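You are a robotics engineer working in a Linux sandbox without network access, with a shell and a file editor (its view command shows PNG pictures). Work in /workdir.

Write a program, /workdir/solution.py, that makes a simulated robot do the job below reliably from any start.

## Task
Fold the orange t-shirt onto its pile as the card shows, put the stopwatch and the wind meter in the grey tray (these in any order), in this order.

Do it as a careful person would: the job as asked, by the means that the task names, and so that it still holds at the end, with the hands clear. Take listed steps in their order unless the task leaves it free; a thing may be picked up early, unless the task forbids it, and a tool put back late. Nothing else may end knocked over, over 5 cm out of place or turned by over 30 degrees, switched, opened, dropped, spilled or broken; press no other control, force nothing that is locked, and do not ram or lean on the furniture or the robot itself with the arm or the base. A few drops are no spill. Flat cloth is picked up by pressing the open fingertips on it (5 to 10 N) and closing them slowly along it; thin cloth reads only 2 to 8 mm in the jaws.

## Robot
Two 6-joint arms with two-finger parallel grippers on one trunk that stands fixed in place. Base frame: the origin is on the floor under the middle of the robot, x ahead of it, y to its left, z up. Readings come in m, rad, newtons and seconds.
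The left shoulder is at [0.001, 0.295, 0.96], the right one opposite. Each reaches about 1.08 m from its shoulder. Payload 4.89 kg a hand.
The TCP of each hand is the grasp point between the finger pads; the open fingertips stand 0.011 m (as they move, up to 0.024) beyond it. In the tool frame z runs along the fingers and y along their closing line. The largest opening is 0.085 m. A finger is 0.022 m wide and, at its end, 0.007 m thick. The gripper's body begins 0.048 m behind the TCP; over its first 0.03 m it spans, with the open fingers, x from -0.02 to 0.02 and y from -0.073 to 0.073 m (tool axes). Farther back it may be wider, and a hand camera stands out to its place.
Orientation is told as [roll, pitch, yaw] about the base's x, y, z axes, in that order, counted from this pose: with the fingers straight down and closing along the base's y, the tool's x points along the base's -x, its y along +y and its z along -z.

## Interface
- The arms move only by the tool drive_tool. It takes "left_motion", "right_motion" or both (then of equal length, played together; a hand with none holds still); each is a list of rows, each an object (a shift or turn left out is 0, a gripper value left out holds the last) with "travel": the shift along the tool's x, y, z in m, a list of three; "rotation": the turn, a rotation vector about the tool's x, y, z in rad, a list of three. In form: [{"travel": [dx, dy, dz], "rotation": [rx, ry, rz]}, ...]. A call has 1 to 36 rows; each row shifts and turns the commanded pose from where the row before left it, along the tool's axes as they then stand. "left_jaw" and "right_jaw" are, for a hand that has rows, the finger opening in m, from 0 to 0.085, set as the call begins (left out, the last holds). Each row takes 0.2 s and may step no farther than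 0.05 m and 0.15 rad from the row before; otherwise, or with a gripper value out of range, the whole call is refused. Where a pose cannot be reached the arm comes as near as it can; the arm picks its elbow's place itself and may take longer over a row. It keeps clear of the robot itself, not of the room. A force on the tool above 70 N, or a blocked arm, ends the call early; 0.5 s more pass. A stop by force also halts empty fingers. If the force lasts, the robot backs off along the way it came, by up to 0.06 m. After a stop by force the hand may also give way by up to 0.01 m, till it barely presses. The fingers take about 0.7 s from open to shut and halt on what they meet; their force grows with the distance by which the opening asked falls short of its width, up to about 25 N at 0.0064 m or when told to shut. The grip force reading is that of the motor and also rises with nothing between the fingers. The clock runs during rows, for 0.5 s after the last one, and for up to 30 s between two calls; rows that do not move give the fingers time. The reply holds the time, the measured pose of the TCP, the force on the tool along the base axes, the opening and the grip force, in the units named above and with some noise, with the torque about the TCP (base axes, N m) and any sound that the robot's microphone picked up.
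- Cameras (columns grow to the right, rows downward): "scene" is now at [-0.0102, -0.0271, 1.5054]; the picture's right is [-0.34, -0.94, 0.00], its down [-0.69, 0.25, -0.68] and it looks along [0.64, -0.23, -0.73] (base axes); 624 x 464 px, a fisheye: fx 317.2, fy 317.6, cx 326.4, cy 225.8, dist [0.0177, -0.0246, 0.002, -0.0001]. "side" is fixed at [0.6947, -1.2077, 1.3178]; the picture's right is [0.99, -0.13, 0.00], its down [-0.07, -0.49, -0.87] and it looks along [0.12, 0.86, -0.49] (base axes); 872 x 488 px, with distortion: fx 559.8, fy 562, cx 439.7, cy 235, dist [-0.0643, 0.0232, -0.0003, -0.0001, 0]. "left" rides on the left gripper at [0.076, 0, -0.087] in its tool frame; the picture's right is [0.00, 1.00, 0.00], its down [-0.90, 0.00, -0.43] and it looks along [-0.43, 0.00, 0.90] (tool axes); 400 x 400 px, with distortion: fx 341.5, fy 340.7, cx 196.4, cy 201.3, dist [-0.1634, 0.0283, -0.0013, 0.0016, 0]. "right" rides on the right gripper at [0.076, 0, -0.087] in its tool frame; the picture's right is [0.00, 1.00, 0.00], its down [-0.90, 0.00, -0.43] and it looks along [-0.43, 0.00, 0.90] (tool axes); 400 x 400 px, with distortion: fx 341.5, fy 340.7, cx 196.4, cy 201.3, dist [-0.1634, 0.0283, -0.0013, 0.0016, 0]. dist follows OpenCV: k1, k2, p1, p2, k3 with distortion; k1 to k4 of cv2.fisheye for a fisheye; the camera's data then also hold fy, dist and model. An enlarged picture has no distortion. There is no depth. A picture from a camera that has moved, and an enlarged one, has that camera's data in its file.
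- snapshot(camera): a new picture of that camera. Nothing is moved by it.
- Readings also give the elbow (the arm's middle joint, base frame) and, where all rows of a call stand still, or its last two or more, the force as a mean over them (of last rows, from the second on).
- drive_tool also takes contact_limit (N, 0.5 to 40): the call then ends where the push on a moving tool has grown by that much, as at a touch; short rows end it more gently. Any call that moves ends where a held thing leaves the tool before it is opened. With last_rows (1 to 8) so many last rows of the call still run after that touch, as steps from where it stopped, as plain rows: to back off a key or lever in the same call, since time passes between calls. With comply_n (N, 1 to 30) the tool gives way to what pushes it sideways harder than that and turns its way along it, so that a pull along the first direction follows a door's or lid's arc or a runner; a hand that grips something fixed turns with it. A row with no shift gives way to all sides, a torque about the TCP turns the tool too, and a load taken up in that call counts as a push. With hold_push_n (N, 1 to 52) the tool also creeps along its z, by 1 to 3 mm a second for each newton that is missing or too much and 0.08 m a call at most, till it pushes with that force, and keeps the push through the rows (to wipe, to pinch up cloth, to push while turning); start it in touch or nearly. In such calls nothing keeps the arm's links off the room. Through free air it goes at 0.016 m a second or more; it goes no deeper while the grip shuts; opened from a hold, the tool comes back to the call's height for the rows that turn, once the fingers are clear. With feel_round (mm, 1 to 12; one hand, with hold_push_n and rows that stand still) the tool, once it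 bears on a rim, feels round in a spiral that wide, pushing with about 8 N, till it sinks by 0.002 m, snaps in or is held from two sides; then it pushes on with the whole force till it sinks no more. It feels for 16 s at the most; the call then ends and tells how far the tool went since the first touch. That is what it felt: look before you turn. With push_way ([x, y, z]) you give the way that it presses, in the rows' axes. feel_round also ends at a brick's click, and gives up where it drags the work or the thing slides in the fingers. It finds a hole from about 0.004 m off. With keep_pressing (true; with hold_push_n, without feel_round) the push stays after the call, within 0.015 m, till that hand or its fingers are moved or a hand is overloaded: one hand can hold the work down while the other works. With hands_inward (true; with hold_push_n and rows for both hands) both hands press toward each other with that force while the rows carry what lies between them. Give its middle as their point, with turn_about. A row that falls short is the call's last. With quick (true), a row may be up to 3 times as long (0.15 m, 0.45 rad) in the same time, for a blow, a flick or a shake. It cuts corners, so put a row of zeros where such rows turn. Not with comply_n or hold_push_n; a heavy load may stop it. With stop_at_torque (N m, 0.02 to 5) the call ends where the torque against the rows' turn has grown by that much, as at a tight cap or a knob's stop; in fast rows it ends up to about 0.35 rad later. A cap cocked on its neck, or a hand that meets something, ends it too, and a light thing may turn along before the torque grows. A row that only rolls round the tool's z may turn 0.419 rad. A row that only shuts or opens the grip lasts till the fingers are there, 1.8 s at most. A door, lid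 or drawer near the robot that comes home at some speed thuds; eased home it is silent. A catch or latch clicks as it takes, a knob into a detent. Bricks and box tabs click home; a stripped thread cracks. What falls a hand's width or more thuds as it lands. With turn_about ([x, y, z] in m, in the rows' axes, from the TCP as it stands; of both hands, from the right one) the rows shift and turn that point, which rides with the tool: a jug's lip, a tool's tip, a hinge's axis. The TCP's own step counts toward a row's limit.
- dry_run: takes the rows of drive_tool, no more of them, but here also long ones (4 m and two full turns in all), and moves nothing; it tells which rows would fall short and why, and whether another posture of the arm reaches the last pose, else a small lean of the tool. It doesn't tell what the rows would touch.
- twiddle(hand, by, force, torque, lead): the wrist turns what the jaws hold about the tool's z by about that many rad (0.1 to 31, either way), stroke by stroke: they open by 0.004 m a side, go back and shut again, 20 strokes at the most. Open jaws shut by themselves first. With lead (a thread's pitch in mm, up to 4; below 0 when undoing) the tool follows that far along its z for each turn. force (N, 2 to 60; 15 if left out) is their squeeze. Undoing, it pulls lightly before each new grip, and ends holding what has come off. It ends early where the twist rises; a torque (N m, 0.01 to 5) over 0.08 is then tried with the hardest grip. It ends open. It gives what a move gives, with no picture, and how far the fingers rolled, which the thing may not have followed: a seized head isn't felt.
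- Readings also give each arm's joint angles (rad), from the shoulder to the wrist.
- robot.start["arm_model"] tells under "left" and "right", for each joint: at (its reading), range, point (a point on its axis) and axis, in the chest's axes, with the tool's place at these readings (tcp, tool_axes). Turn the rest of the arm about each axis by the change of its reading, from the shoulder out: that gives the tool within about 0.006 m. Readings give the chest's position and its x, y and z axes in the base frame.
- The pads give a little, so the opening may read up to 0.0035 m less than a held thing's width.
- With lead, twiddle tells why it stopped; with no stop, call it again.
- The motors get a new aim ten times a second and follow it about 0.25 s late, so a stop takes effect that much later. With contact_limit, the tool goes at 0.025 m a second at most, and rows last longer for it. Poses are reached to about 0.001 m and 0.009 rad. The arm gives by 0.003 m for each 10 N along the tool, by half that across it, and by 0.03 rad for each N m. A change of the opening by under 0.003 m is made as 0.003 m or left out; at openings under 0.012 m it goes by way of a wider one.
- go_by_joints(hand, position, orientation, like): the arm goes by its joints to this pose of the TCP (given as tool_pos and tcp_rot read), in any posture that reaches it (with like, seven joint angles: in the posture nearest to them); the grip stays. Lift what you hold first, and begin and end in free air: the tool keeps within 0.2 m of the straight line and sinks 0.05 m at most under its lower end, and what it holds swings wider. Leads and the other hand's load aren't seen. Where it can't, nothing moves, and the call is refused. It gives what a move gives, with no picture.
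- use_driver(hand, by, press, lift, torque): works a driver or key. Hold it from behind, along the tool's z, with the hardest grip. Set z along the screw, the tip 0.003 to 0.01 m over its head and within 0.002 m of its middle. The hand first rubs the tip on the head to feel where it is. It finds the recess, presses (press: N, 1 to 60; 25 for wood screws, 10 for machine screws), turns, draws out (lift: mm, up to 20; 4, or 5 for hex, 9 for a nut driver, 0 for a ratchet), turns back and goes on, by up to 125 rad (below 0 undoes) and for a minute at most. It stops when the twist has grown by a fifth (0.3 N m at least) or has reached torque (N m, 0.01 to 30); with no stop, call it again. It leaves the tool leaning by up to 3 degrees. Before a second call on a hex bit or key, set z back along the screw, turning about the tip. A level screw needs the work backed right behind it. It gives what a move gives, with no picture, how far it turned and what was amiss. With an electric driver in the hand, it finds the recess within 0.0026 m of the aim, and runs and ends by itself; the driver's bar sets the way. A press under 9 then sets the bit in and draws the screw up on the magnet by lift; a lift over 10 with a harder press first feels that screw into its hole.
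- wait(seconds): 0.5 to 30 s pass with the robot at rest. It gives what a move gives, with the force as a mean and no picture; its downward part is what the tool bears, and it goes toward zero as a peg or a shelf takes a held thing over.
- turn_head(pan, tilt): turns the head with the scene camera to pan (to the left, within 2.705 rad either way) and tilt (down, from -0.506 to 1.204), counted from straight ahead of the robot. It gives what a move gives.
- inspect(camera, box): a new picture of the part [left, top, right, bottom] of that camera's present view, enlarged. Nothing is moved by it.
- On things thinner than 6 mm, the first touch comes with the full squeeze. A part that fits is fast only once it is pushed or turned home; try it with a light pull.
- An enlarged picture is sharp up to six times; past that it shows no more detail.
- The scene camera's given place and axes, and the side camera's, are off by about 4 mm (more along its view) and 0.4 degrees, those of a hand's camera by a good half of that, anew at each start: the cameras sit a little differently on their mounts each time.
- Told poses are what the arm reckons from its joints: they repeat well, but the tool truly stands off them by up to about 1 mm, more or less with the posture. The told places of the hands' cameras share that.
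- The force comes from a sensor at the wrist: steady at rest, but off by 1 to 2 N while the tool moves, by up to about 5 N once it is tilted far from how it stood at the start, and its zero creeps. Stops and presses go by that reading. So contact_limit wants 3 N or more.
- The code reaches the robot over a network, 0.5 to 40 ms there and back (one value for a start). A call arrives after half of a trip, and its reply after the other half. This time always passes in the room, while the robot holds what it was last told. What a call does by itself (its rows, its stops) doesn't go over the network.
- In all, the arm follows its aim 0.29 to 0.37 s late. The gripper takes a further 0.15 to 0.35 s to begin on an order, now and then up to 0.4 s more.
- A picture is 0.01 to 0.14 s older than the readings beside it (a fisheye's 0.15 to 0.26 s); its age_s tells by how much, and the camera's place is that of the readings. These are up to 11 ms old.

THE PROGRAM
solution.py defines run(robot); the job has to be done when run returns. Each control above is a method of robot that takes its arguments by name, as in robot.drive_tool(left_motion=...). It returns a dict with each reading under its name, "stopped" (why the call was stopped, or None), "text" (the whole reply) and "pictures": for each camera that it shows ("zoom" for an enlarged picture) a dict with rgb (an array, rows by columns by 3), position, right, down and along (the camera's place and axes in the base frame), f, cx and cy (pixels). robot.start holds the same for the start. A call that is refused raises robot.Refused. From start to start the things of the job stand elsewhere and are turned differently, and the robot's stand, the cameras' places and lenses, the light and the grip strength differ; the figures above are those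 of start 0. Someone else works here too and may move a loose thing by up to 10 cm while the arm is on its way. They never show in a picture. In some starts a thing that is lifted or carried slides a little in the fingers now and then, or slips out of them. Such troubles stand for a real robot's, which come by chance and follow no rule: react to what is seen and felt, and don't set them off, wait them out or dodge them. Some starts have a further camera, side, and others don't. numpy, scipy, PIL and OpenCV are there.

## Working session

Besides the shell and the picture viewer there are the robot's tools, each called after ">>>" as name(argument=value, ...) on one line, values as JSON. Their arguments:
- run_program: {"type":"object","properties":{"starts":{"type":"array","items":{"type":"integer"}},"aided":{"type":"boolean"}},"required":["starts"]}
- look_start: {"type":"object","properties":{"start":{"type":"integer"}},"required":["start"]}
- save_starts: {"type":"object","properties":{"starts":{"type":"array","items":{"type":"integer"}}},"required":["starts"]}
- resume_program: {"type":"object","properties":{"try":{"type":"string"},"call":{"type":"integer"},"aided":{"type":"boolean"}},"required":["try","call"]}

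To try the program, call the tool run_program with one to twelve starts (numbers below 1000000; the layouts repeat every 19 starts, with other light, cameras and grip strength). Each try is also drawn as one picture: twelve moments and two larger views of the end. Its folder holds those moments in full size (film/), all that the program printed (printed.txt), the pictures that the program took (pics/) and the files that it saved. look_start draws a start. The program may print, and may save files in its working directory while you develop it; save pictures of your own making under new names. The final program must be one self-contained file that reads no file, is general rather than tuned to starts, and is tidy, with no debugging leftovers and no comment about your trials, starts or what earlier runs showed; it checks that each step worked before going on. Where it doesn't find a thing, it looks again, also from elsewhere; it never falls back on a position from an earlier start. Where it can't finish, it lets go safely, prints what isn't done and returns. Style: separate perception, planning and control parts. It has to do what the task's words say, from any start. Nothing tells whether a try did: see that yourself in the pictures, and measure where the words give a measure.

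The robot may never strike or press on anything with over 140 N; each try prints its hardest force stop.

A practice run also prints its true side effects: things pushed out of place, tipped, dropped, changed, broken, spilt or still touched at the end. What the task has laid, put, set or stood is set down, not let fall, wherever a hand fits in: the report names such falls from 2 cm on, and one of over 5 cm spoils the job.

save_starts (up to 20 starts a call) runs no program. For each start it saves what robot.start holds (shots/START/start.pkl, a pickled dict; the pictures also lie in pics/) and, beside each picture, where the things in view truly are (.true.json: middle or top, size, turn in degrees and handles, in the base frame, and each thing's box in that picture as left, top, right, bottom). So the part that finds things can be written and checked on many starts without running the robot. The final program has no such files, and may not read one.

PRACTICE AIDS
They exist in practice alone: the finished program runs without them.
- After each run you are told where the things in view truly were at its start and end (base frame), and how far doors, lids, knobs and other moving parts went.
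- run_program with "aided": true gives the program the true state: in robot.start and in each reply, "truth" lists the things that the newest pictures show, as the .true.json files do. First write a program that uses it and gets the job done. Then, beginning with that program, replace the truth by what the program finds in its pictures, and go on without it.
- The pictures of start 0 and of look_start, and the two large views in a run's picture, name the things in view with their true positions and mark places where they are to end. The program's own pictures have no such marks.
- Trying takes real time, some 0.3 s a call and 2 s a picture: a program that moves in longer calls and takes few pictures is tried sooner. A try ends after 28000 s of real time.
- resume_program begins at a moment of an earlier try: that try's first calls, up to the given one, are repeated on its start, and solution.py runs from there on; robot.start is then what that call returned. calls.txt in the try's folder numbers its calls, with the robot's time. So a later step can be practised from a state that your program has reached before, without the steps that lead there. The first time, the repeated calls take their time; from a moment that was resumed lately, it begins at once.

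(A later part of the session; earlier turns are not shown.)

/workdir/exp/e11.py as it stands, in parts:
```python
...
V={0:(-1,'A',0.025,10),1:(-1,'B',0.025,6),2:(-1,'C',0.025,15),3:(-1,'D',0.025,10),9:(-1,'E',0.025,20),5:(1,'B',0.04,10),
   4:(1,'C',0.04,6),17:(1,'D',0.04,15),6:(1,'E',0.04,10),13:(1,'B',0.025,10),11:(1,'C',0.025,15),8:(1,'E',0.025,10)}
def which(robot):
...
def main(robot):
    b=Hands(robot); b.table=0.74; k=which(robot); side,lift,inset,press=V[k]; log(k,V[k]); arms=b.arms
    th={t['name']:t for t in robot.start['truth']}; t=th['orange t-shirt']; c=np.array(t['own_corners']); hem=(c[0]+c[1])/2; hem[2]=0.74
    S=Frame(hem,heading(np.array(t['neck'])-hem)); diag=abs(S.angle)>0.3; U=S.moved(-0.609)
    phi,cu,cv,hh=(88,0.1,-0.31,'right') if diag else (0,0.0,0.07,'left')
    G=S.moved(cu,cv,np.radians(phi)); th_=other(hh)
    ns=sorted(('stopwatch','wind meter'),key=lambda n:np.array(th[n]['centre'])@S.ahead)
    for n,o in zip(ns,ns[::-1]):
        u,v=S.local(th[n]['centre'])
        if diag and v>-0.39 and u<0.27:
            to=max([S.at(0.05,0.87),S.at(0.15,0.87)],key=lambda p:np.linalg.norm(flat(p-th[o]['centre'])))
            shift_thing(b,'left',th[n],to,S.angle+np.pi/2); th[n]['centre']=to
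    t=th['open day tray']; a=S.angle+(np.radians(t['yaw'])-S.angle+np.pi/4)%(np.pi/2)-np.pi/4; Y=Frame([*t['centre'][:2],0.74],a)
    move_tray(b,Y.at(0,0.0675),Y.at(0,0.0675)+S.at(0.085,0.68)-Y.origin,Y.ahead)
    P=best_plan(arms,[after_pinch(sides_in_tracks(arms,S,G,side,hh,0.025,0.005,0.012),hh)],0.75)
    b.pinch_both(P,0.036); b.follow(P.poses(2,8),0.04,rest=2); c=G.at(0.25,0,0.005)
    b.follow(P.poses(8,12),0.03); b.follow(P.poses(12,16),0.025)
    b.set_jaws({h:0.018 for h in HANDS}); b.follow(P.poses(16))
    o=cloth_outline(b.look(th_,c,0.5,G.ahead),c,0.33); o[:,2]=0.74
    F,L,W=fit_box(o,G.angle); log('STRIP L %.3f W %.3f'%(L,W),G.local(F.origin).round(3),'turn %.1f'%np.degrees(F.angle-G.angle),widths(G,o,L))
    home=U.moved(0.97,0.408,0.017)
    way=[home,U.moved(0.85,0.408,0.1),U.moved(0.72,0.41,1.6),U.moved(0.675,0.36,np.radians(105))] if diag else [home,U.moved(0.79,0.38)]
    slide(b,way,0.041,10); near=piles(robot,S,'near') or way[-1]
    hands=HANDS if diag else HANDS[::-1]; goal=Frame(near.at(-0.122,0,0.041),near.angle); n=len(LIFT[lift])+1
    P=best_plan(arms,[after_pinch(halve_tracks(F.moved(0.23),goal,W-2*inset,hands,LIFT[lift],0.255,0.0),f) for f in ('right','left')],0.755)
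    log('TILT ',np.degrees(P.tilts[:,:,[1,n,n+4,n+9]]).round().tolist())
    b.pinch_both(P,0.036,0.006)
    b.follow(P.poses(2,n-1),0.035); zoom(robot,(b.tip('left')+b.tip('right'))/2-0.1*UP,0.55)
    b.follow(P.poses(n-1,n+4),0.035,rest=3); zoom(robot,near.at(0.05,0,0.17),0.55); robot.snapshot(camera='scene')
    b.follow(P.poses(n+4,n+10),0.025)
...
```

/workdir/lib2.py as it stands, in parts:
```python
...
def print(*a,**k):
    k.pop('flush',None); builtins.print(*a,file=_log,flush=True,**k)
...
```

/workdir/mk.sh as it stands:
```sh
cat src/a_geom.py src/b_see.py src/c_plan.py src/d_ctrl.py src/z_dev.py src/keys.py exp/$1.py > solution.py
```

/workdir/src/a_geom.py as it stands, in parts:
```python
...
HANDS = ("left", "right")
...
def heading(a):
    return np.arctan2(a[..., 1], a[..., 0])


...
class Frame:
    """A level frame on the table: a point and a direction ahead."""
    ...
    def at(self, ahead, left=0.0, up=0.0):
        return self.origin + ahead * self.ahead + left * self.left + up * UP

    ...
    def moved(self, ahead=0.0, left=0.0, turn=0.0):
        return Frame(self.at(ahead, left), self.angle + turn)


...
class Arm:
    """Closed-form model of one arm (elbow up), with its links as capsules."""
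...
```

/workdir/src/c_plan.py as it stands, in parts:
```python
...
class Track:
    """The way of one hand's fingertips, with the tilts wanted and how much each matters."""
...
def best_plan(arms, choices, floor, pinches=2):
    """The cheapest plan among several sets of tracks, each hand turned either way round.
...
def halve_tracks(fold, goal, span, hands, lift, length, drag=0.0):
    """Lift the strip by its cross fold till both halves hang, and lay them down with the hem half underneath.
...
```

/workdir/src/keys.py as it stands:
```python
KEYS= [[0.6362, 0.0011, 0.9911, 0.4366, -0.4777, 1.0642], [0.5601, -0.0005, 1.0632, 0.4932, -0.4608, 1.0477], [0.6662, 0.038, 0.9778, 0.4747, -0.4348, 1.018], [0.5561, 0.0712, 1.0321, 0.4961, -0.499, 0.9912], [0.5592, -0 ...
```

```bash
cd /workdir; nproc; cat > /tmp/sd.py <<'E'
import os; os.environ['OMP_NUM_THREADS']=os.environ['OPENBLAS_NUM_THREADS']='1'
import pickle,sys,numpy as np,json,glob,itertools
from multiprocessing import Pool
exec(open('src/a_geom.py').read()+open('src/c_plan.py').read())
def load(k):
    s=pickle.load(open(f'shots/{k}/start.pkl','rb')); T=json.load(open(glob.glob(f'shots/{k}/pics/*scene*.true.json')[0])); T=T if isinstance(T,list) else T['things']
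    t=[t for t in T if t['name']=='orange t-shirt'][0]; c=np.array(t['own_corners']); hem=(c[0]+c[1])/2; hem[2]=0.74
    return {h:Arm(s['arm_model'][h],np.array(s['chest position'])) for h in HANDS},Frame(hem,heading(np.array(t['neck'])-hem)).moved(-0.609)
arms,U=load(int(sys.argv[1]))
def f(a):
    psi,cu,cv=a; near=U.moved(cu,cv,np.radians(psi)); goal=Frame(near.at(-0.122,0,0.041),near.angle); best=1e9
    hands=min((HANDS,HANDS[::-1]),key=lambda hs:np.linalg.norm(near.at(0,0.1*(1 if hs[1]=='right' else -1))-arms['right'].base))
    tr=halve_tracks(goal,goal,0.145,hands,[(0,0,0)],0.255); ks=[5,7,10]
    tr={h:Track(t.tips[ks],t.line[ks],*t.want[:,ks],*t.firm[:,ks]) for h,t in tr.items()}
    return best_plan(arms,[(tr,None)],0.755,0).cost
vs=np.arange(-0.1,0.41,0.05)
with Pool() as p:
  print('v',vs.round(2))
  for psi in(0,45,70,90,110,135,180,-45,-90):
    for cu in(0.66,0.7):
        print(psi,cu,np.minimum(p.map(f,[(psi,cu,v) for v in vs]),99).round(1).tolist(),flush=True)
E
time python3 /tmp/sd.py 8
```

```text
2
v [-0.1  -0.05  0.    0.05  0.1   0.15  0.2   0.25  0.3   0.35  0.4 ]
0 0.66 [0.1, 0.2, 0.2, 0.2, 0.3, 1.5, 2.0, 99.0, 99.0, 99.0, 99.0]
0 0.7 [0.4, 0.4, 0.5, 2.4, 12.1, 35.3, 99.0, 99.0, 99.0, 99.0, 99.0]
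45 0.66 [0.0, 0.1, 0.1, 0.1, 0.2, 0.4, 4.4, 58.1, 99.0, 99.0, 99.0]
45 0.7 [0.1, 0.1, 0.2, 0.3, 0.7, 20.1, 90.5, 99.0, 99.0, 99.0, 99.0]
70 0.66 [0.0, 0.0, 0.0, 0.0, 0.0, 1.2, 0.4, 0.5, 78.9, 99.0, 99.0]
70 0.7 [0.0, 0.0, 0.0, 0.0, 0.1, 0.2, 0.4, 14.3, 99.0, 99.0, 99.0]
90 0.66 [0.0, 0.0, 0.0, 0.0, 0.0, 0.1, 1.4, 1.3, 1.6, 99.0, 99.0]
90 0.7 [0.0, 0.0, 0.0, 0.0, 0.1, 0.1, 0.3, 0.3, 9.7, 93.8, 99.0]
110 0.66 [0.1, 0.0, 0.0, 0.0, 0.0, 0.0, 0.0, 0.2, 98.9, 99.0, 70.8]
110 0.7 [0.1, 0.0, 0.0, 0.0, 0.0, 0.0, 0.1, 0.1, 99.0, 99.0, 99.0]
135 0.66 [0.2, 0.1, 0.1, 0.1, 0.1, 0.1, 0.1, 0.2, 9.9, 52.7, 7.6]
135 0.7 [0.2, 0.2, 0.1, 0.1, 0.2, 0.1, 0.1, 0.4, 1.5, 99.0, 99.0]
180 0.66 [0.7, 0.7, 0.7, 0.8, 0.8, 0.9, 1.6, 18.6, 65.2, 99.0, 99.0]
180 0.7 [1.0, 1.0, 1.1, 3.0, 12.6, 34.5, 76.3, 99.0, 99.0, 99.0, 99.0]
-45 0.66 [0.0, 0.1, 0.1, 0.3, 99.0, 0.3, 2.7, 0.5, 0.8, 2.5, 1.9]
-45 0.7 [0.0, 0.0, 0.2, 0.3, 0.1, 0.2, 0.9, 0.7, 1.0, 1.0, 3.6]
-90 0.66 [0.1, 0.1, 0.2, 0.4, 0.7, 0.6, 0.7, 1.1, 98.5, 7.6, 47.1]
-90 0.7 [0.0, 0.2, 0.2, 1.0, 10.9, 0.6, 0.8, 1.7, 85.5, 50.9, 99.0]
real	0m20.539s
user	0m36.984s
sys	0m0.173s
```

```bash
cd /workdir; sed -i "s/(88,0.1,-0.31,'right')/(89,0.087,-0.39,'right')/; s/if diag and v>-0.39 and u<0.27:/if diag and u<0.27:/; s/U.moved(0.72,0.41,1.6),U.moved(0.675,0.36,np.radians(105))/U.moved(0.74,0.33,1.5),U.moved(0.69,0.245,np.radians(95))/" exp/e11.py; sh mk.sh e11; python3 mock3.py 13 11 8; grep -E "=====|WARN|PLAN|TILT|Trouble|Error" /tmp/m/log.txt | cut -c1-200
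```

```text
===== 13
PLAN cost 0.72 slack -0.000 {'right': 1, 'left': 1} right cpu 4.7
PLAN cost 0.00 slack 0.044 {'left': 1} left cpu 0.0
PLAN cost 0.64 slack -0.000 {'left': 1, 'right': -1} left cpu 9.6
TILT  [[[3.0, 7.0, -27.0, -52.0], [-6.0, -18.0, 2.0, 0.0]], [[-0.0, -5.0, -30.0, -56.0], [-12.0, -17.0, -24.0, 0.0]]]
PLAN cost 0.00 slack 0.044 {'left': 1} left cpu 0.0
===== 11
WARN left [-0.016  0.811  0.215]
WARN left [-0.016  0.811  0.143]
WARN left [-0.016  0.811  2.469]
PLAN cost 0.64 slack -0.000 {'right': 1, 'left': 1} right cpu 6.1
PLAN cost 0.00 slack 0.044 {'left': 1} left cpu 0.0
PLAN cost 0.73 slack -0.000 {'left': 1, 'right': -1} right cpu 7.1
TILT  [[[0.0, -9.0, -33.0, -57.0], [5.0, -1.0, 7.0, 1.0]], [[-4.0, -26.0, -47.0, -59.0], [-3.0, -10.0, -22.0, -0.0]]]
PLAN cost 0.00 slack 0.044 {'left': 1} left cpu 0.0
===== 8
PLAN cost 0.64 slack -0.000 {'right': 1, 'left': 1} right cpu 6.0
PLAN cost 0.00 slack 0.044 {'left': 1} left cpu 0.0
PLAN cost 0.72 slack -0.000 {'left': 1, 'right': -1} right cpu 21.6
TILT  [[[0.0, -8.0, -34.0, -57.0], [5.0, -6.0, 7.0, 1.0]], [[-3.0, -19.0, -46.0, -59.0], [-4.0, -11.0, -23.0, -1.0]]]
PLAN cost 0.00 slack 0.044 {'left': 1} left cpu 0.0
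```

```bash
cd /workdir; sed -i "s/11:(1,'C',0.025,15)/7:(1,'A',0.04,15)/" exp/e11.py; sh mk.sh e11
```

```text
(no output)
```

>>> run_program(starts=[0,1,2,3,9,5,4,17,6,7,13,8], aided=true)

```text
start 0: the program ran to its end; ended at 132 s after 52 calls; force stops 0; side effects: none; picture: runs/015_start0/film.png
truly, at the start (base frame, m): orange t-shirt middle [0.869, -0.23, 0.742], its own corners (two of the hem, then the upper outer ends) [[0.609, -0.047, 0.742], [0.609, -0.412, 0.743], [0.996, -0.504, 0.743], [0.996, 0.045, 0.743]], the middle of its top edge [1.093, -0.23, 0.742], 100% lying open; stopwatch middle [0.806, -0.457, 0.749], turned -58.0 degrees; grey tray top [0.738, 0.119, 0.744], turned -106.0 degrees; wind meter middle [0.794, -0.681, 0.749], turned 108.0 degrees; open day tray middle [0.738, 0.119, 0.752], turned -106.0 degrees; folded orange t-shirt middle [0.97, 0.178, 0.771], turned -89.0 degrees
truly, at the end (base frame, m): orange t-shirt middle [0.955, 0.185, 0.793], its own corners (two of the hem, then the upper outer ends) [[1.021, 0.298, 0.746], [1.068, 0.13, 0.786], [1.016, 0.199, 0.798], [1.033, 0.243, 0.782]], the middle of its top edge [1.074, 0.182, 0.783], 32% lying open; stopwatch middle [0.806, -0.457, 0.749], turned -58.0 degrees; grey tray top [0.695, 0.451, 0.744], turned -106.0 degrees; wind meter middle [0.794, -0.681, 0.749], turned 108.0 degrees; folded orange t-shirt middle [0.961, 0.176, 0.771], turned -85.0 degrees; folded orange t-shirt middle [0.974, 0.184, 0.75], turned -88.0 degrees; bearing block middle [0.925, 0.385, 0.746], turned -90.0 degrees; swash plate middle [0.995, 0.355, 0.749], turned -90.0 degrees; blue tool box lid middle [1.273, 0.205, 1.01], turned to -0.0 degrees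 (shut 0.0, open 100.0); shaft collar middle [0.99, 0.435, 0.747], turned -90.0 degrees; rotor head middle [1.08, 0.42, 0.755], turned -90.0 degrees; open day tray middle [0.695, 0.451, 0.752], turned -106.0 degrees; blue tool box middle [1.281, 0.202, 0.855], turned 65.0 degrees
truly, parts that move: blue tool box lid turns from 0 (shut) to 100 (open) degrees: -0 at the start, -0 to -0 on the way, -0 at the end

start 1: the program ran to its end; ended at 130 s after 52 calls; force stops 0; side effects: club pile was pushed out of place; picture: runs/015_start1/film.png
truly, at the start (base frame, m): orange t-shirt middle [0.869, -0.23, 0.742], its own corners (two of the hem, then the upper outer ends) [[0.609, -0.047, 0.742], [0.609, -0.412, 0.743], [0.996, -0.504, 0.743], [0.996, 0.045, 0.743]], the middle of its top edge [1.093, -0.23, 0.742], 100% lying open; stopwatch middle [0.835, -0.533, 0.749], turned -12.0 degrees; grey tray top [0.694, 0.09, 0.744], turned -89.0 degrees; wind meter middle [0.733, -0.642, 0.749], turned -81.0 degrees; open day tray middle [0.694, 0.09, 0.752], turned -89.0 degrees
truly, at the end (base frame, m): orange t-shirt middle [0.91, 0.171, 0.792], its own corners (two of the hem, then the upper outer ends) [[0.951, 0.219, 0.784], [0.943, 0.106, 0.783], [1.007, 0.187, 0.776], [0.987, 0.149, 0.782]], the middle of its top edge [1.016, 0.171, 0.742], 29% lying open; stopwatch middle [0.835, -0.533, 0.749], turned -12.0 degrees; grey tray top [0.694, 0.45, 0.744], turned -89.0 degrees; wind meter middle [0.733, -0.642, 0.749], turned -81.0 degrees; folded orange t-shirt middle [0.88, 0.165, 0.771], turned -90.0 degrees; folded orange t-shirt middle [0.889, 0.168, 0.75], turned -93.0 degrees; bearing block middle [0.925, 0.385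, 0.746], turned -90.0 degrees; swash plate middle [0.995, 0.355, 0.749], turned -90.0 degrees; shaft collar middle [0.99, 0.435, 0.747], turned -90.0 degrees; blue tool box lid middle [1.273, 0.205, 1.01], turned to -0.0 degrees (shut 0.0, open 100.0); rotor head middle [1.08, 0.42, 0.755], turned -90.0 degrees; open day tray middle [0.694, 0.45, 0.752], turned -89.0 degrees; spare receiver pack middle [0.19, -0.67, 0.74], turned 5.0 degrees
truly, parts that move: blue tool box lid turns from 0 (shut) to 100 (open) degrees: -0 at the start, -0 to -0 on the way, -0 at the end

start 2: the program ran to its end; ended at 132 s after 52 calls; force stops 0; side effects: none; picture: runs/015_start2/film.png
truly, at the start (base frame, m): orange t-shirt middle [0.869, -0.23, 0.742], its own corners (two of the hem, then the upper outer ends) [[0.609, -0.047, 0.742], [0.609, -0.412, 0.743], [0.996, -0.504, 0.743], [0.996, 0.045, 0.743]], the middle of its top edge [1.093, -0.23, 0.742], 100% lying open; stopwatch middle [0.724, -0.572, 0.749], turned -121.0 degrees; grey tray top [0.717, 0.093, 0.744], turned -94.0 degrees; wind meter middle [0.878, -0.605, 0.749], turned 12.0 degrees; open day tray middle [0.717, 0.093, 0.752], turned -94.0 degrees; folded orange t-shirt middle [0.97, 0.178, 0.771], turned -89.0 degrees; folded orange t-shirt middle [0.978, 0.182, 0.75], turned -91.0 degrees
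truly, at the end (base frame, m): orange t-shirt middle [0.953, 0.192, 0.794], its own corners (two of the hem, then the upper outer ends) [[0.991, 0.319, 0.742], [1.033, 0.134, 0.789], [1.022, 0.214, 0.799], [1.022, 0.205, 0.782]], the middle of its top edge [1.079, 0.196, 0.783], 31% lying open; stopwatch middle [0.724, -0.572, 0.749], turned -121.0 degrees; grey tray top [0.696, 0.449, 0.744], turned -94.0 degrees; wind meter middle [0.878, -0.605, 0.749], turned 12.0 degrees; folded orange t-shirt middle [0.961, 0.18, 0.771], turned -89.0 degrees; folded orange t-shirt middle [0.97, 0.184, 0.75], turned -92.0 degrees; bearing block middle [0.925, 0.385, 0.746], turned -90.0 degrees; swash plate middle [0.995, 0.355, 0.749], turned -90.0 degrees; blue tool box lid middle [1.273, 0.205, 1.01], turned to -0.0 degrees (shut 0.0, open 100.0); shaft collar middle [0.99, 0.435, 0.747], turned -90.0 degrees; rotor head middle [1.08, 0.42, 0.755], turned -90.0 degrees; open day tray middle [0.696, 0.449, 0.752], turned -94.0 degrees; blue tool box middle [1.281, 0.202, 0.855], turned 65.0 degrees
truly, parts that move: blue tool box lid turns from 0 (shut) to 100 (open) degrees: -0 at the start, -0 to -0 on the way, -0 at the end

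start 3: the program ran to its end; ended at 132 s after 52 calls; force stops 0; side effects: none; picture: runs/015_start3/film.png
truly, at the start (base frame, m): orange t-shirt middle [0.869, -0.23, 0.742], its own corners (two of the hem, then the upper outer ends) [[0.609, -0.047, 0.742], [0.609, -0.412, 0.743], [0.996, -0.504, 0.743], [0.996, 0.045, 0.743]], the middle of its top edge [1.093, -0.23, 0.742], 100% lying open; stopwatch middle [0.833, -0.492, 0.749], turned -64.0 degrees; grey tray top [0.709, 0.115, 0.744], turned -72.0 degrees; wind meter middle [0.894, -0.649, 0.749], turned 110.0 degrees; open day tray middle [0.709, 0.115, 0.752], turned -72.0 degrees
truly, at the end (base frame, m): orange t-shirt middle [0.949, 0.183, 0.792], its own corners (two of the hem, then the upper outer ends) [[0.98, 0.316, 0.742], [1.057, 0.12, 0.788], [1.004, 0.187, 0.788], [1.02, 0.231, 0.782]], the middle of its top edge [1.073, 0.173, 0.781], 33% lying open; stopwatch middle [0.833, -0.492, 0.749], turned -64.0 degrees; grey tray top [0.698, 0.45, 0.744], turned -72.0 degrees; wind meter middle [0.894, -0.649, 0.749], turned 110.0 degrees; folded orange t-shirt middle [0.951, 0.176, 0.771], turned -87.0 degrees; folded orange t-shirt middle [0.961, 0.182, 0.75], turned -89.0 degrees; swash plate middle [0.995, 0.355, 0.749], turned -90.0 degrees; bearing block middle [0.925, 0.385, 0.746], turned -90.0 degrees; blue tool box lid middle [1.273, 0.205, 1.01], turned to -0.0 degrees (shut 0.0, open 100.0); shaft collar middle [0.99, 0.435, 0.747], turned -90.0 degrees; rotor head middle [1.08, 0.42, 0.755], turned -90.0 degrees; blue tool box middle [1.281, 0.202, 0.855], turned 65.0 degrees; open day tray middle [0.698, 0.45, 0.752], turned -72.0 degrees
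truly, parts that move: blue tool box lid turns from 0 (shut) to 100 (open) degrees: -0 at the start, -0 to -0 on the way, -0 at the end

start 9: the program ran to its end; ended at 137 s after 52 calls; force stops 0; side effects: none; picture: runs/015_start9/film.png
truly, at the start (base frame, m): orange t-shirt middle [0.869, -0.23, 0.742], its own corners (two of the hem, then the upper outer ends) [[0.609, -0.048, 0.742], [0.609, -0.412, 0.743], [0.996, -0.504, 0.743], [0.996, 0.044, 0.743]], the middle of its top edge [1.093, -0.23, 0.742], 100% lying open; stopwatch middle [0.87, -0.603, 0.749], turned -178.0 degrees; grey tray top [0.737, 0.119, 0.744], turned -91.0 degrees; wind meter middle [0.698, -0.548, 0.749], turned -177.0 degrees; open day tray middle [0.737, 0.119, 0.752], turned -91.0 degrees; folded orange t-shirt middle [0.97, 0.177, 0.771], turned -89.0 degrees; folded orange t-shirt middle [0.978, 0.182, 0.75], turned -91.0 degrees
truly, at the end (base frame, m): orange t-shirt middle [0.949, 0.183, 0.794], its own corners (two of the hem, then the upper outer ends) [[1.024, 0.232, 0.783], [1.017, 0.109, 0.786], [1.028, 0.197, 0.788], [1.009, 0.172, 0.783]], the middle of its top edge [1.078, 0.179, 0.779], 30% lying open; stopwatch middle [0.87, -0.603, 0.749], turned -178.0 degrees; grey tray top [0.693, 0.449, 0.744], turned -91.0 degrees; wind meter middle [0.698, -0.548, 0.749], turned -177.0 degrees; folded orange t-shirt middle [0.953, 0.176, 0.771], turned -92.0 degrees; folded orange t-shirt middle [0.962, 0.177, 0.75], turned -95.0 degrees; blue tool box lid middle [1.273, 0.205, 1.01], turned to -0.0 degrees (shut 0.0, open 100.0); swash plate middle [0.995, 0.355, 0.749], turned -90.0 degrees; bearing block middle [0.925, 0.385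, 0.746], turned -90.0 degrees; open day tray middle [0.693, 0.449, 0.752], turned -91.0 degrees; shaft collar middle [0.99, 0.435, 0.747], turned -90.0 degrees; blue tool box middle [1.281, 0.202, 0.855], turned 65.0 degrees; rotor head middle [1.08, 0.42, 0.755], turned -90.0 degrees
truly, parts that move: blue tool box lid turns from 0 (shut) to 100 (open) degrees: -0 at the start, -0 to -0 on the way, -0 at the end

start 5: the program ran to its end; ended at 108 s after 48 calls; force stops 0; side effects: none; picture: runs/015_start5/film.png
truly, at the start (base frame, m): orange t-shirt middle [0.869, -0.23, 0.742], its own corners (two of the hem, then the upper outer ends) [[0.609, -0.047, 0.742], [0.609, -0.412, 0.743], [0.996, -0.504, 0.743], [0.996, 0.045, 0.743]], the middle of its top edge [1.093, -0.23, 0.742], 100% lying open; stopwatch middle [0.789, -0.478, 0.749], turned 99.0 degrees; grey tray top [0.712, 0.105, 0.744], turned -83.0 degrees; wind meter middle [0.916, -0.598, 0.749], turned 175.0 degrees; open day tray middle [0.712, 0.105, 0.752], turned -83.0 degrees
truly, at the end (base frame, m): orange t-shirt middle [0.956, 0.172, 0.794], its own corners (two of the hem, then the upper outer ends) [[1.044, 0.253, 0.787], [1.058, 0.09, 0.785], [1.068, 0.12, 0.782], [1.019, 0.158, 0.79]], the middle of its top edge [1.078, 0.187, 0.779], 31% lying open; stopwatch middle [0.789, -0.478, 0.749], turned 99.0 degrees; grey tray top [0.696, 0.449, 0.744], turned -83.0 degrees; wind meter middle [0.916, -0.598, 0.749], turned 175.0 degrees; folded orange t-shirt middle [0.951, 0.176, 0.771], turned -89.0 degrees; folded orange t-shirt middle [0.96, 0.18, 0.75], turned -91.0 degrees; swash plate middle [0.995, 0.355, 0.749], turned -90.0 degrees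; bearing block middle [0.925, 0.385, 0.746], turned -90.0 degrees; blue tool box lid middle [1.273, 0.205, 1.01], turned to -0.0 degrees (shut 0.0, open 100.0); shaft collar middle [0.99, 0.435, 0.747], turned -90.0 degrees; rotor head middle [1.08, 0.42, 0.755], turned -90.0 degrees; open day tray middle [0.696, 0.449, 0.752], turned -83.0 degrees; blue tool box middle [1.281, 0.202, 0.855], turned 65.0 degrees
truly, parts that move: blue tool box lid turns from 0 (shut) to 100 (open) degrees: -0 at the start, -0 to -0 on the way, -0 at the end

start 4: the program ran to its end; ended at 130 s after 52 calls; force stops 0; side effects: club pile was pushed out of place; picture: runs/015_start4/film.png
truly, at the start (base frame, m): orange t-shirt middle [0.869, -0.28, 0.742], its own corners (two of the hem, then the upper outer ends) [[0.609, -0.097, 0.742], [0.61, -0.462, 0.743], [0.996, -0.554, 0.743], [0.996, -0.005, 0.743]], the middle of its top edge [1.093, -0.28, 0.742], 100% lying open; stopwatch middle [0.759, -0.508, 0.749], turned -118.0 degrees; grey tray top [0.698, 0.044, 0.744], turned -93.0 degrees; wind meter middle [0.833, -0.644, 0.749], turned 173.0 degrees; open day tray middle [0.698, 0.044, 0.752], turned -93.0 degrees
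truly, at the end (base frame, m): orange t-shirt middle [0.83, 0.111, 0.787], its own corners (two of the hem, then the upper outer ends) [[0.886, 0.199, 0.784], [0.851, -0.001, 0.748], [0.876, 0.045, 0.782], [0.898, 0.18, 0.782]], the middle of its top edge [0.952, 0.109, 0.742], 35% lying open; stopwatch middle [0.759, -0.508, 0.749], turned -118.0 degrees; grey tray top [0.694, 0.399, 0.744], turned -93.0 degrees; wind meter middle [0.833, -0.644, 0.749], turned 173.0 degrees; folded orange t-shirt middle [0.801, 0.103, 0.771], turned -90.0 degrees; folded orange t-shirt middle [0.81, 0.106, 0.75], turned -92.0 degrees; bearing block middle [0.925, 0.335, 0.746], turned -90.0 degrees; swash plate middle [0.995, 0.305, 0.749], turned -90.0 degrees; open day tray middle [0.694, 0.399, 0.752], turned -93.0 degrees; shaft collar middle [0.99, 0.385, 0.747], turned -90.0 degrees
truly, parts that move: blue tool box lid turns from 0 (shut) to 100 (open) degrees: -0 at the start, -0 to -0 on the way, -0 at the end

start 17: the program ran to its end; ended at 140 s after 52 calls; force stops 0; side effects: none; picture: runs/015_start17/film.png
truly, at the start (base frame, m): orange t-shirt middle [0.869, -0.33, 0.742], its own corners (two of the hem, then the upper outer ends) [[0.609, -0.147, 0.742], [0.61, -0.512, 0.743], [0.996, -0.604, 0.743], [0.996, -0.055, 0.743]], the middle of its top edge [1.093, -0.33, 0.742], 100% lying open; stopwatch middle [0.831, -0.614, 0.749], turned -75.0 degrees; grey tray top [0.708, 0.016, 0.744], turned -85.0 degrees; wind meter middle [0.847, -0.721, 0.749], turned 128.0 degrees; open day tray middle [0.708, 0.016, 0.752], turned -85.0 degrees
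truly, at the end (base frame, m): orange t-shirt middle [0.95, 0.088, 0.794], its own corners (two of the hem, then the upper outer ends) [[1.056, 0.169, 0.785], [1.026, 0.053, 0.789], [0.991, 0.117, 0.793], [1.028, 0.089, 0.782]], the middle of its top edge [1.071, 0.088, 0.783], 29% lying open; stopwatch middle [0.831, -0.614, 0.749], turned -75.0 degrees; grey tray top [0.695, 0.35, 0.744], turned -85.0 degrees; wind meter middle [0.847, -0.721, 0.749], turned 128.0 degrees; folded orange t-shirt middle [0.964, 0.078, 0.771], turned -88.0 degrees; folded orange t-shirt middle [0.973, 0.083, 0.75], turned -91.0 degrees; swash plate middle [0.995, 0.255, 0.749], turned -90.0 degrees; bearing block middle [0.925, 0.285, 0.746], turned -90.0 degrees; blue tool box lid middle [1.273, 0.105, 1.01], turned to -0.0 degrees (shut 0.0, open 100.0); shaft collar middle [0.99, 0.335, 0.747], turned -90.0 degrees; rotor head middle [1.08, 0.32, 0.755], turned -90.0 degrees; open day tray middle [0.695, 0.35, 0.752], turned -85.0 degrees; blue tool box middle [1.281, 0.102, 0.855], turned 65.0 degrees
truly, parts that move: blue tool box lid turns from 0 (shut) to 100 (open) degrees: -0 at the start, -0 to -0 on the way, -0 at the end

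start 6: the program ran to its end; ended at 129 s after 52 calls; force stops 0; side effects: club pile was pushed out of place; picture: runs/015_start6/film.png
truly, at the start (base frame, m): orange t-shirt middle [0.869, -0.33, 0.742], its own corners (two of the hem, then the upper outer ends) [[0.609, -0.147, 0.742], [0.61, -0.512, 0.743], [0.996, -0.604, 0.743], [0.996, -0.055, 0.743]], the middle of its top edge [1.093, -0.33, 0.742], 100% lying open; stopwatch middle [0.822, -0.599, 0.749], turned -54.0 degrees; grey tray top [0.715, -0.002, 0.744], turned -88.0 degrees; wind meter middle [0.693, -0.597, 0.749], turned 92.0 degrees; open day tray middle [0.715, -0.002, 0.752], turned -88.0 degrees; folded orange t-shirt middle [0.97, 0.078, 0.771], turned -89.0 degrees; folded orange t-shirt middle [0.978, 0.082, 0.75], turned -91.0 degrees
truly, at the end (base frame, m): orange t-shirt middle [0.946, 0.071, 0.787], its own corners (two of the hem, then the upper outer ends) [[0.967, 0.171, 0.742], [0.991, -0.01, 0.756], [0.987, 0.014, 0.745], [0.983, 0.137, 0.753]], the middle of its top edge [0.991, 0.048, 0.742], 27% lying open; stopwatch middle [0.822, -0.599, 0.749], turned -54.0 degrees; grey tray top [0.695, 0.35, 0.744], turned -88.0 degrees; wind meter middle [0.693, -0.597, 0.749], turned 92.0 degrees; folded orange t-shirt middle [0.858, 0.061, 0.771], turned -89.0 degrees; folded orange t-shirt middle [0.867, 0.065, 0.75], turned -92.0 degrees; bearing block middle [0.925, 0.285, 0.746], turned -90.0 degrees; swash plate middle [0.995, 0.255, 0.749], turned -90.0 degrees; shaft collar middle [0.99, 0.335, 0.747], turned -90.0 degrees; open day tray middle [0.695, 0.35, 0.752], turned -88.0 degrees; blue tool box lid middle [1.273, 0.105, 1.01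], turned to -0.0 degrees (shut 0.0, open 100.0); rotor head middle [1.08, 0.32, 0.755], turned -90.0 degrees
truly, parts that move: blue tool box lid turns from 0 (shut) to 100 (open) degrees: -0 at the start, -0 to -0 on the way, -0 at the end

start 7: the program ran to its end; ended at 106 s after 48 calls; force stops 0; side effects: none; picture: runs/015_start7/film.png
truly, at the start (base frame, m): orange t-shirt middle [0.869, -0.28, 0.742], its own corners (two of the hem, then the upper outer ends) [[0.609, -0.097, 0.742], [0.61, -0.462, 0.743], [0.996, -0.554, 0.743], [0.996, -0.005, 0.743]], the middle of its top edge [1.093, -0.28, 0.742], 100% lying open; stopwatch middle [0.778, -0.527, 0.749], turned -76.0 degrees; grey tray top [0.729, 0.032, 0.744], turned -112.0 degrees; wind meter middle [0.825, -0.639, 0.749], turned -145.0 degrees; open day tray middle [0.729, 0.032, 0.752], turned -112.0 degrees
truly, at the end (base frame, m): orange t-shirt middle [0.945, 0.127, 0.794], its own corners (two of the hem, then the upper outer ends) [[1.03, 0.213, 0.783], [1.026, 0.079, 0.784], [1.021, 0.148, 0.793], [1.017, 0.102, 0.798]], the middle of its top edge [1.071, 0.129, 0.783], 30% lying open; grey tray top [0.693, 0.4, 0.744], turned -112.0 degrees; folded orange t-shirt middle [0.957, 0.127, 0.771], turned -89.0 degrees; folded orange t-shirt middle [0.966, 0.132, 0.75], turned -91.0 degrees; bearing block middle [0.925, 0.335, 0.746], turned -90.0 degrees; swash plate middle [0.995, 0.305, 0.749], turned -90.0 degrees; shaft collar middle [0.99, 0.385, 0.747], turned -90.0 degrees; blue tool box lid middle [1.273, 0.155, 1.01], turned to -0.0 degrees (shut 0.0, open 100.0); rotor head middle [1.08, 0.37, 0.755], turned -90.0 degrees; open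 day tray middle [0.693, 0.4, 0.752], turned -112.0 degrees; blue tool box middle [1.281, 0.152, 0.855], turned 65.0 degrees
truly, parts that move: blue tool box lid turns from 0 (shut) to 100 (open) degrees: -0 at the start, -0 to -0 on the way, -0 at the end

start 13: the program ran to its end; ended at 139 s after 54 calls; force stops 0; side effects: club pile was pushed out of place; picture: runs/015_start13/film.png
truly, at the start (base frame, m): orange t-shirt middle [0.742, 0.487, 0.742], its own corners (two of the hem, then the upper outer ends) [[0.429, 0.433, 0.742], [0.687, 0.175, 0.743], [1.026, 0.383, 0.743], [0.637, 0.771, 0.743]], the middle of its top edge [0.9, 0.646, 0.742], 100% lying open; stopwatch middle [0.875, 0.29, 0.749], turned -65.0 degrees; grey tray top [0.398, 0.585, 0.744], turned -43.0 degrees; wind meter middle [0.992, 0.259, 0.749], turned 40.0 degrees; open day tray middle [0.398, 0.585, 0.752], turned -43.0 degrees; spare receiver pack middle [0.573, -0.304, 0.74], turned 50.0 degrees
truly, at the end (base frame, m): orange t-shirt middle [0.504, 0.816, 0.795], its own corners (two of the hem, then the upper outer ends) [[0.491, 0.903, 0.784], [0.588, 0.884, 0.785], [0.495, 0.865, 0.786], [0.553, 0.869, 0.792]], the middle of its top edge [0.548, 0.937, 0.783], 28% lying open; stopwatch middle [-0.022, 0.955, 0.749], turned -103.0 degrees; grey tray top [0.137, 0.843, 0.744], turned -43.0 degrees; wind meter middle [0.992, 0.259, 0.749], turned 40.0 degrees; folded orange t-shirt middle [0.5, 0.821, 0.771], turned -12.0 degrees; blue tool box lid middle [0.72, 1.08, 1.01], turned to -0.0 degrees (shut 0.0, open 100.0); folded orange t-shirt middle [0.497, 0.83, 0.75], turned -15.0 degrees; swash plate middle [0.417, 0.99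, 0.749], turned -45.0 degrees; blue tool box middle [0.728, 1.083, 0.855], turned 110.0 degrees; bearing block middle [0.35, 0.97, 0.746], turned -34.0 degrees; rotor head middle [0.431, 1.096, 0.755], turned -45.0 degrees; shaft collar middle [0.357, 1.043, 0.747], turned -45.0 degrees
truly, parts that move: blue tool box lid turns from 0 (shut) to 100 (open) degrees: -0 at the start, -0 to -0 on the way, -0 at the end

start 8: the program ran to its end; ended at 194 s after 64 calls; force stops 0; side effects: none; picture: runs/015_start8/film.png
truly, at the start (base frame, m): orange t-shirt middle [0.706, 0.523, 0.742], its own corners (two of the hem, then the upper outer ends) [[0.394, 0.468, 0.742], [0.652, 0.21, 0.743], [0.99, 0.418, 0.743], [0.602, 0.806, 0.743]], the middle of its top edge [0.865, 0.681, 0.742], 100% lying open; stopwatch middle [0.801, 0.263, 0.749], turned -46.0 degrees; grey tray top [0.351, 0.669, 0.744], turned -49.0 degrees; wind meter middle [0.847, 0.154, 0.749], turned 101.0 degrees; spare servo pack middle [0.445, -0.361, 0.74], turned 39.0 degrees; open day tray middle [0.351, 0.669, 0.752], turned -49.0 degrees; spare receiver pack middle [0.537, -0.269, 0.74], turned 50.0 degrees; folded orange t-shirt middle [0.49, 0.882, 0.771], turned -44.0 degrees
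truly, at the end (base frame, m): orange t-shirt middle [0.484, 0.862, 0.795], its own corners (two of the hem, then the upper outer ends) [[0.478, 0.954, 0.783], [0.586, 0.885, 0.788], [0.51, 0.922, 0.79], [0.529, 0.922, 0.786]], the middle of its top edge [0.562, 0.961, 0.779], 30% lying open; stopwatch middle [0.01, 1.057, 0.749], turned -79.0 degrees; grey tray top [0.104, 0.881, 0.744], turned -49.0 degrees; wind meter middle [-0.057, 0.989, 0.749], turned 45.0 degrees; folded orange t-shirt middle [0.476, 0.861, 0.771], turned -22.0 degrees; blue tool box lid middle [0.685, 1.116, 1.01], turned to -0.0 degrees (shut 0.0, open 100.0); folded orange t-shirt middle [0.473, 0.873, 0.75], turned -24.0 degrees; swash plate middle [0.382, 1.025, 0.749], turned -45.0 degrees; blue tool box middle [0.692, 1.119, 0.855], turned 110.0 degrees; bearing block middle [0.311, 0.997, 0.746], turned -45.0 degrees; rotor head middle [0.396, 1.131, 0.755], turned -45.0 degrees; shaft collar middle [0.322, 1.078, 0.747], turned -45.0 degrees
truly, parts that move: blue tool box lid turns from 0 (shut) to 100 (open) degrees: -0 at the start, -0 to -0 on the way, -0 at the end
```

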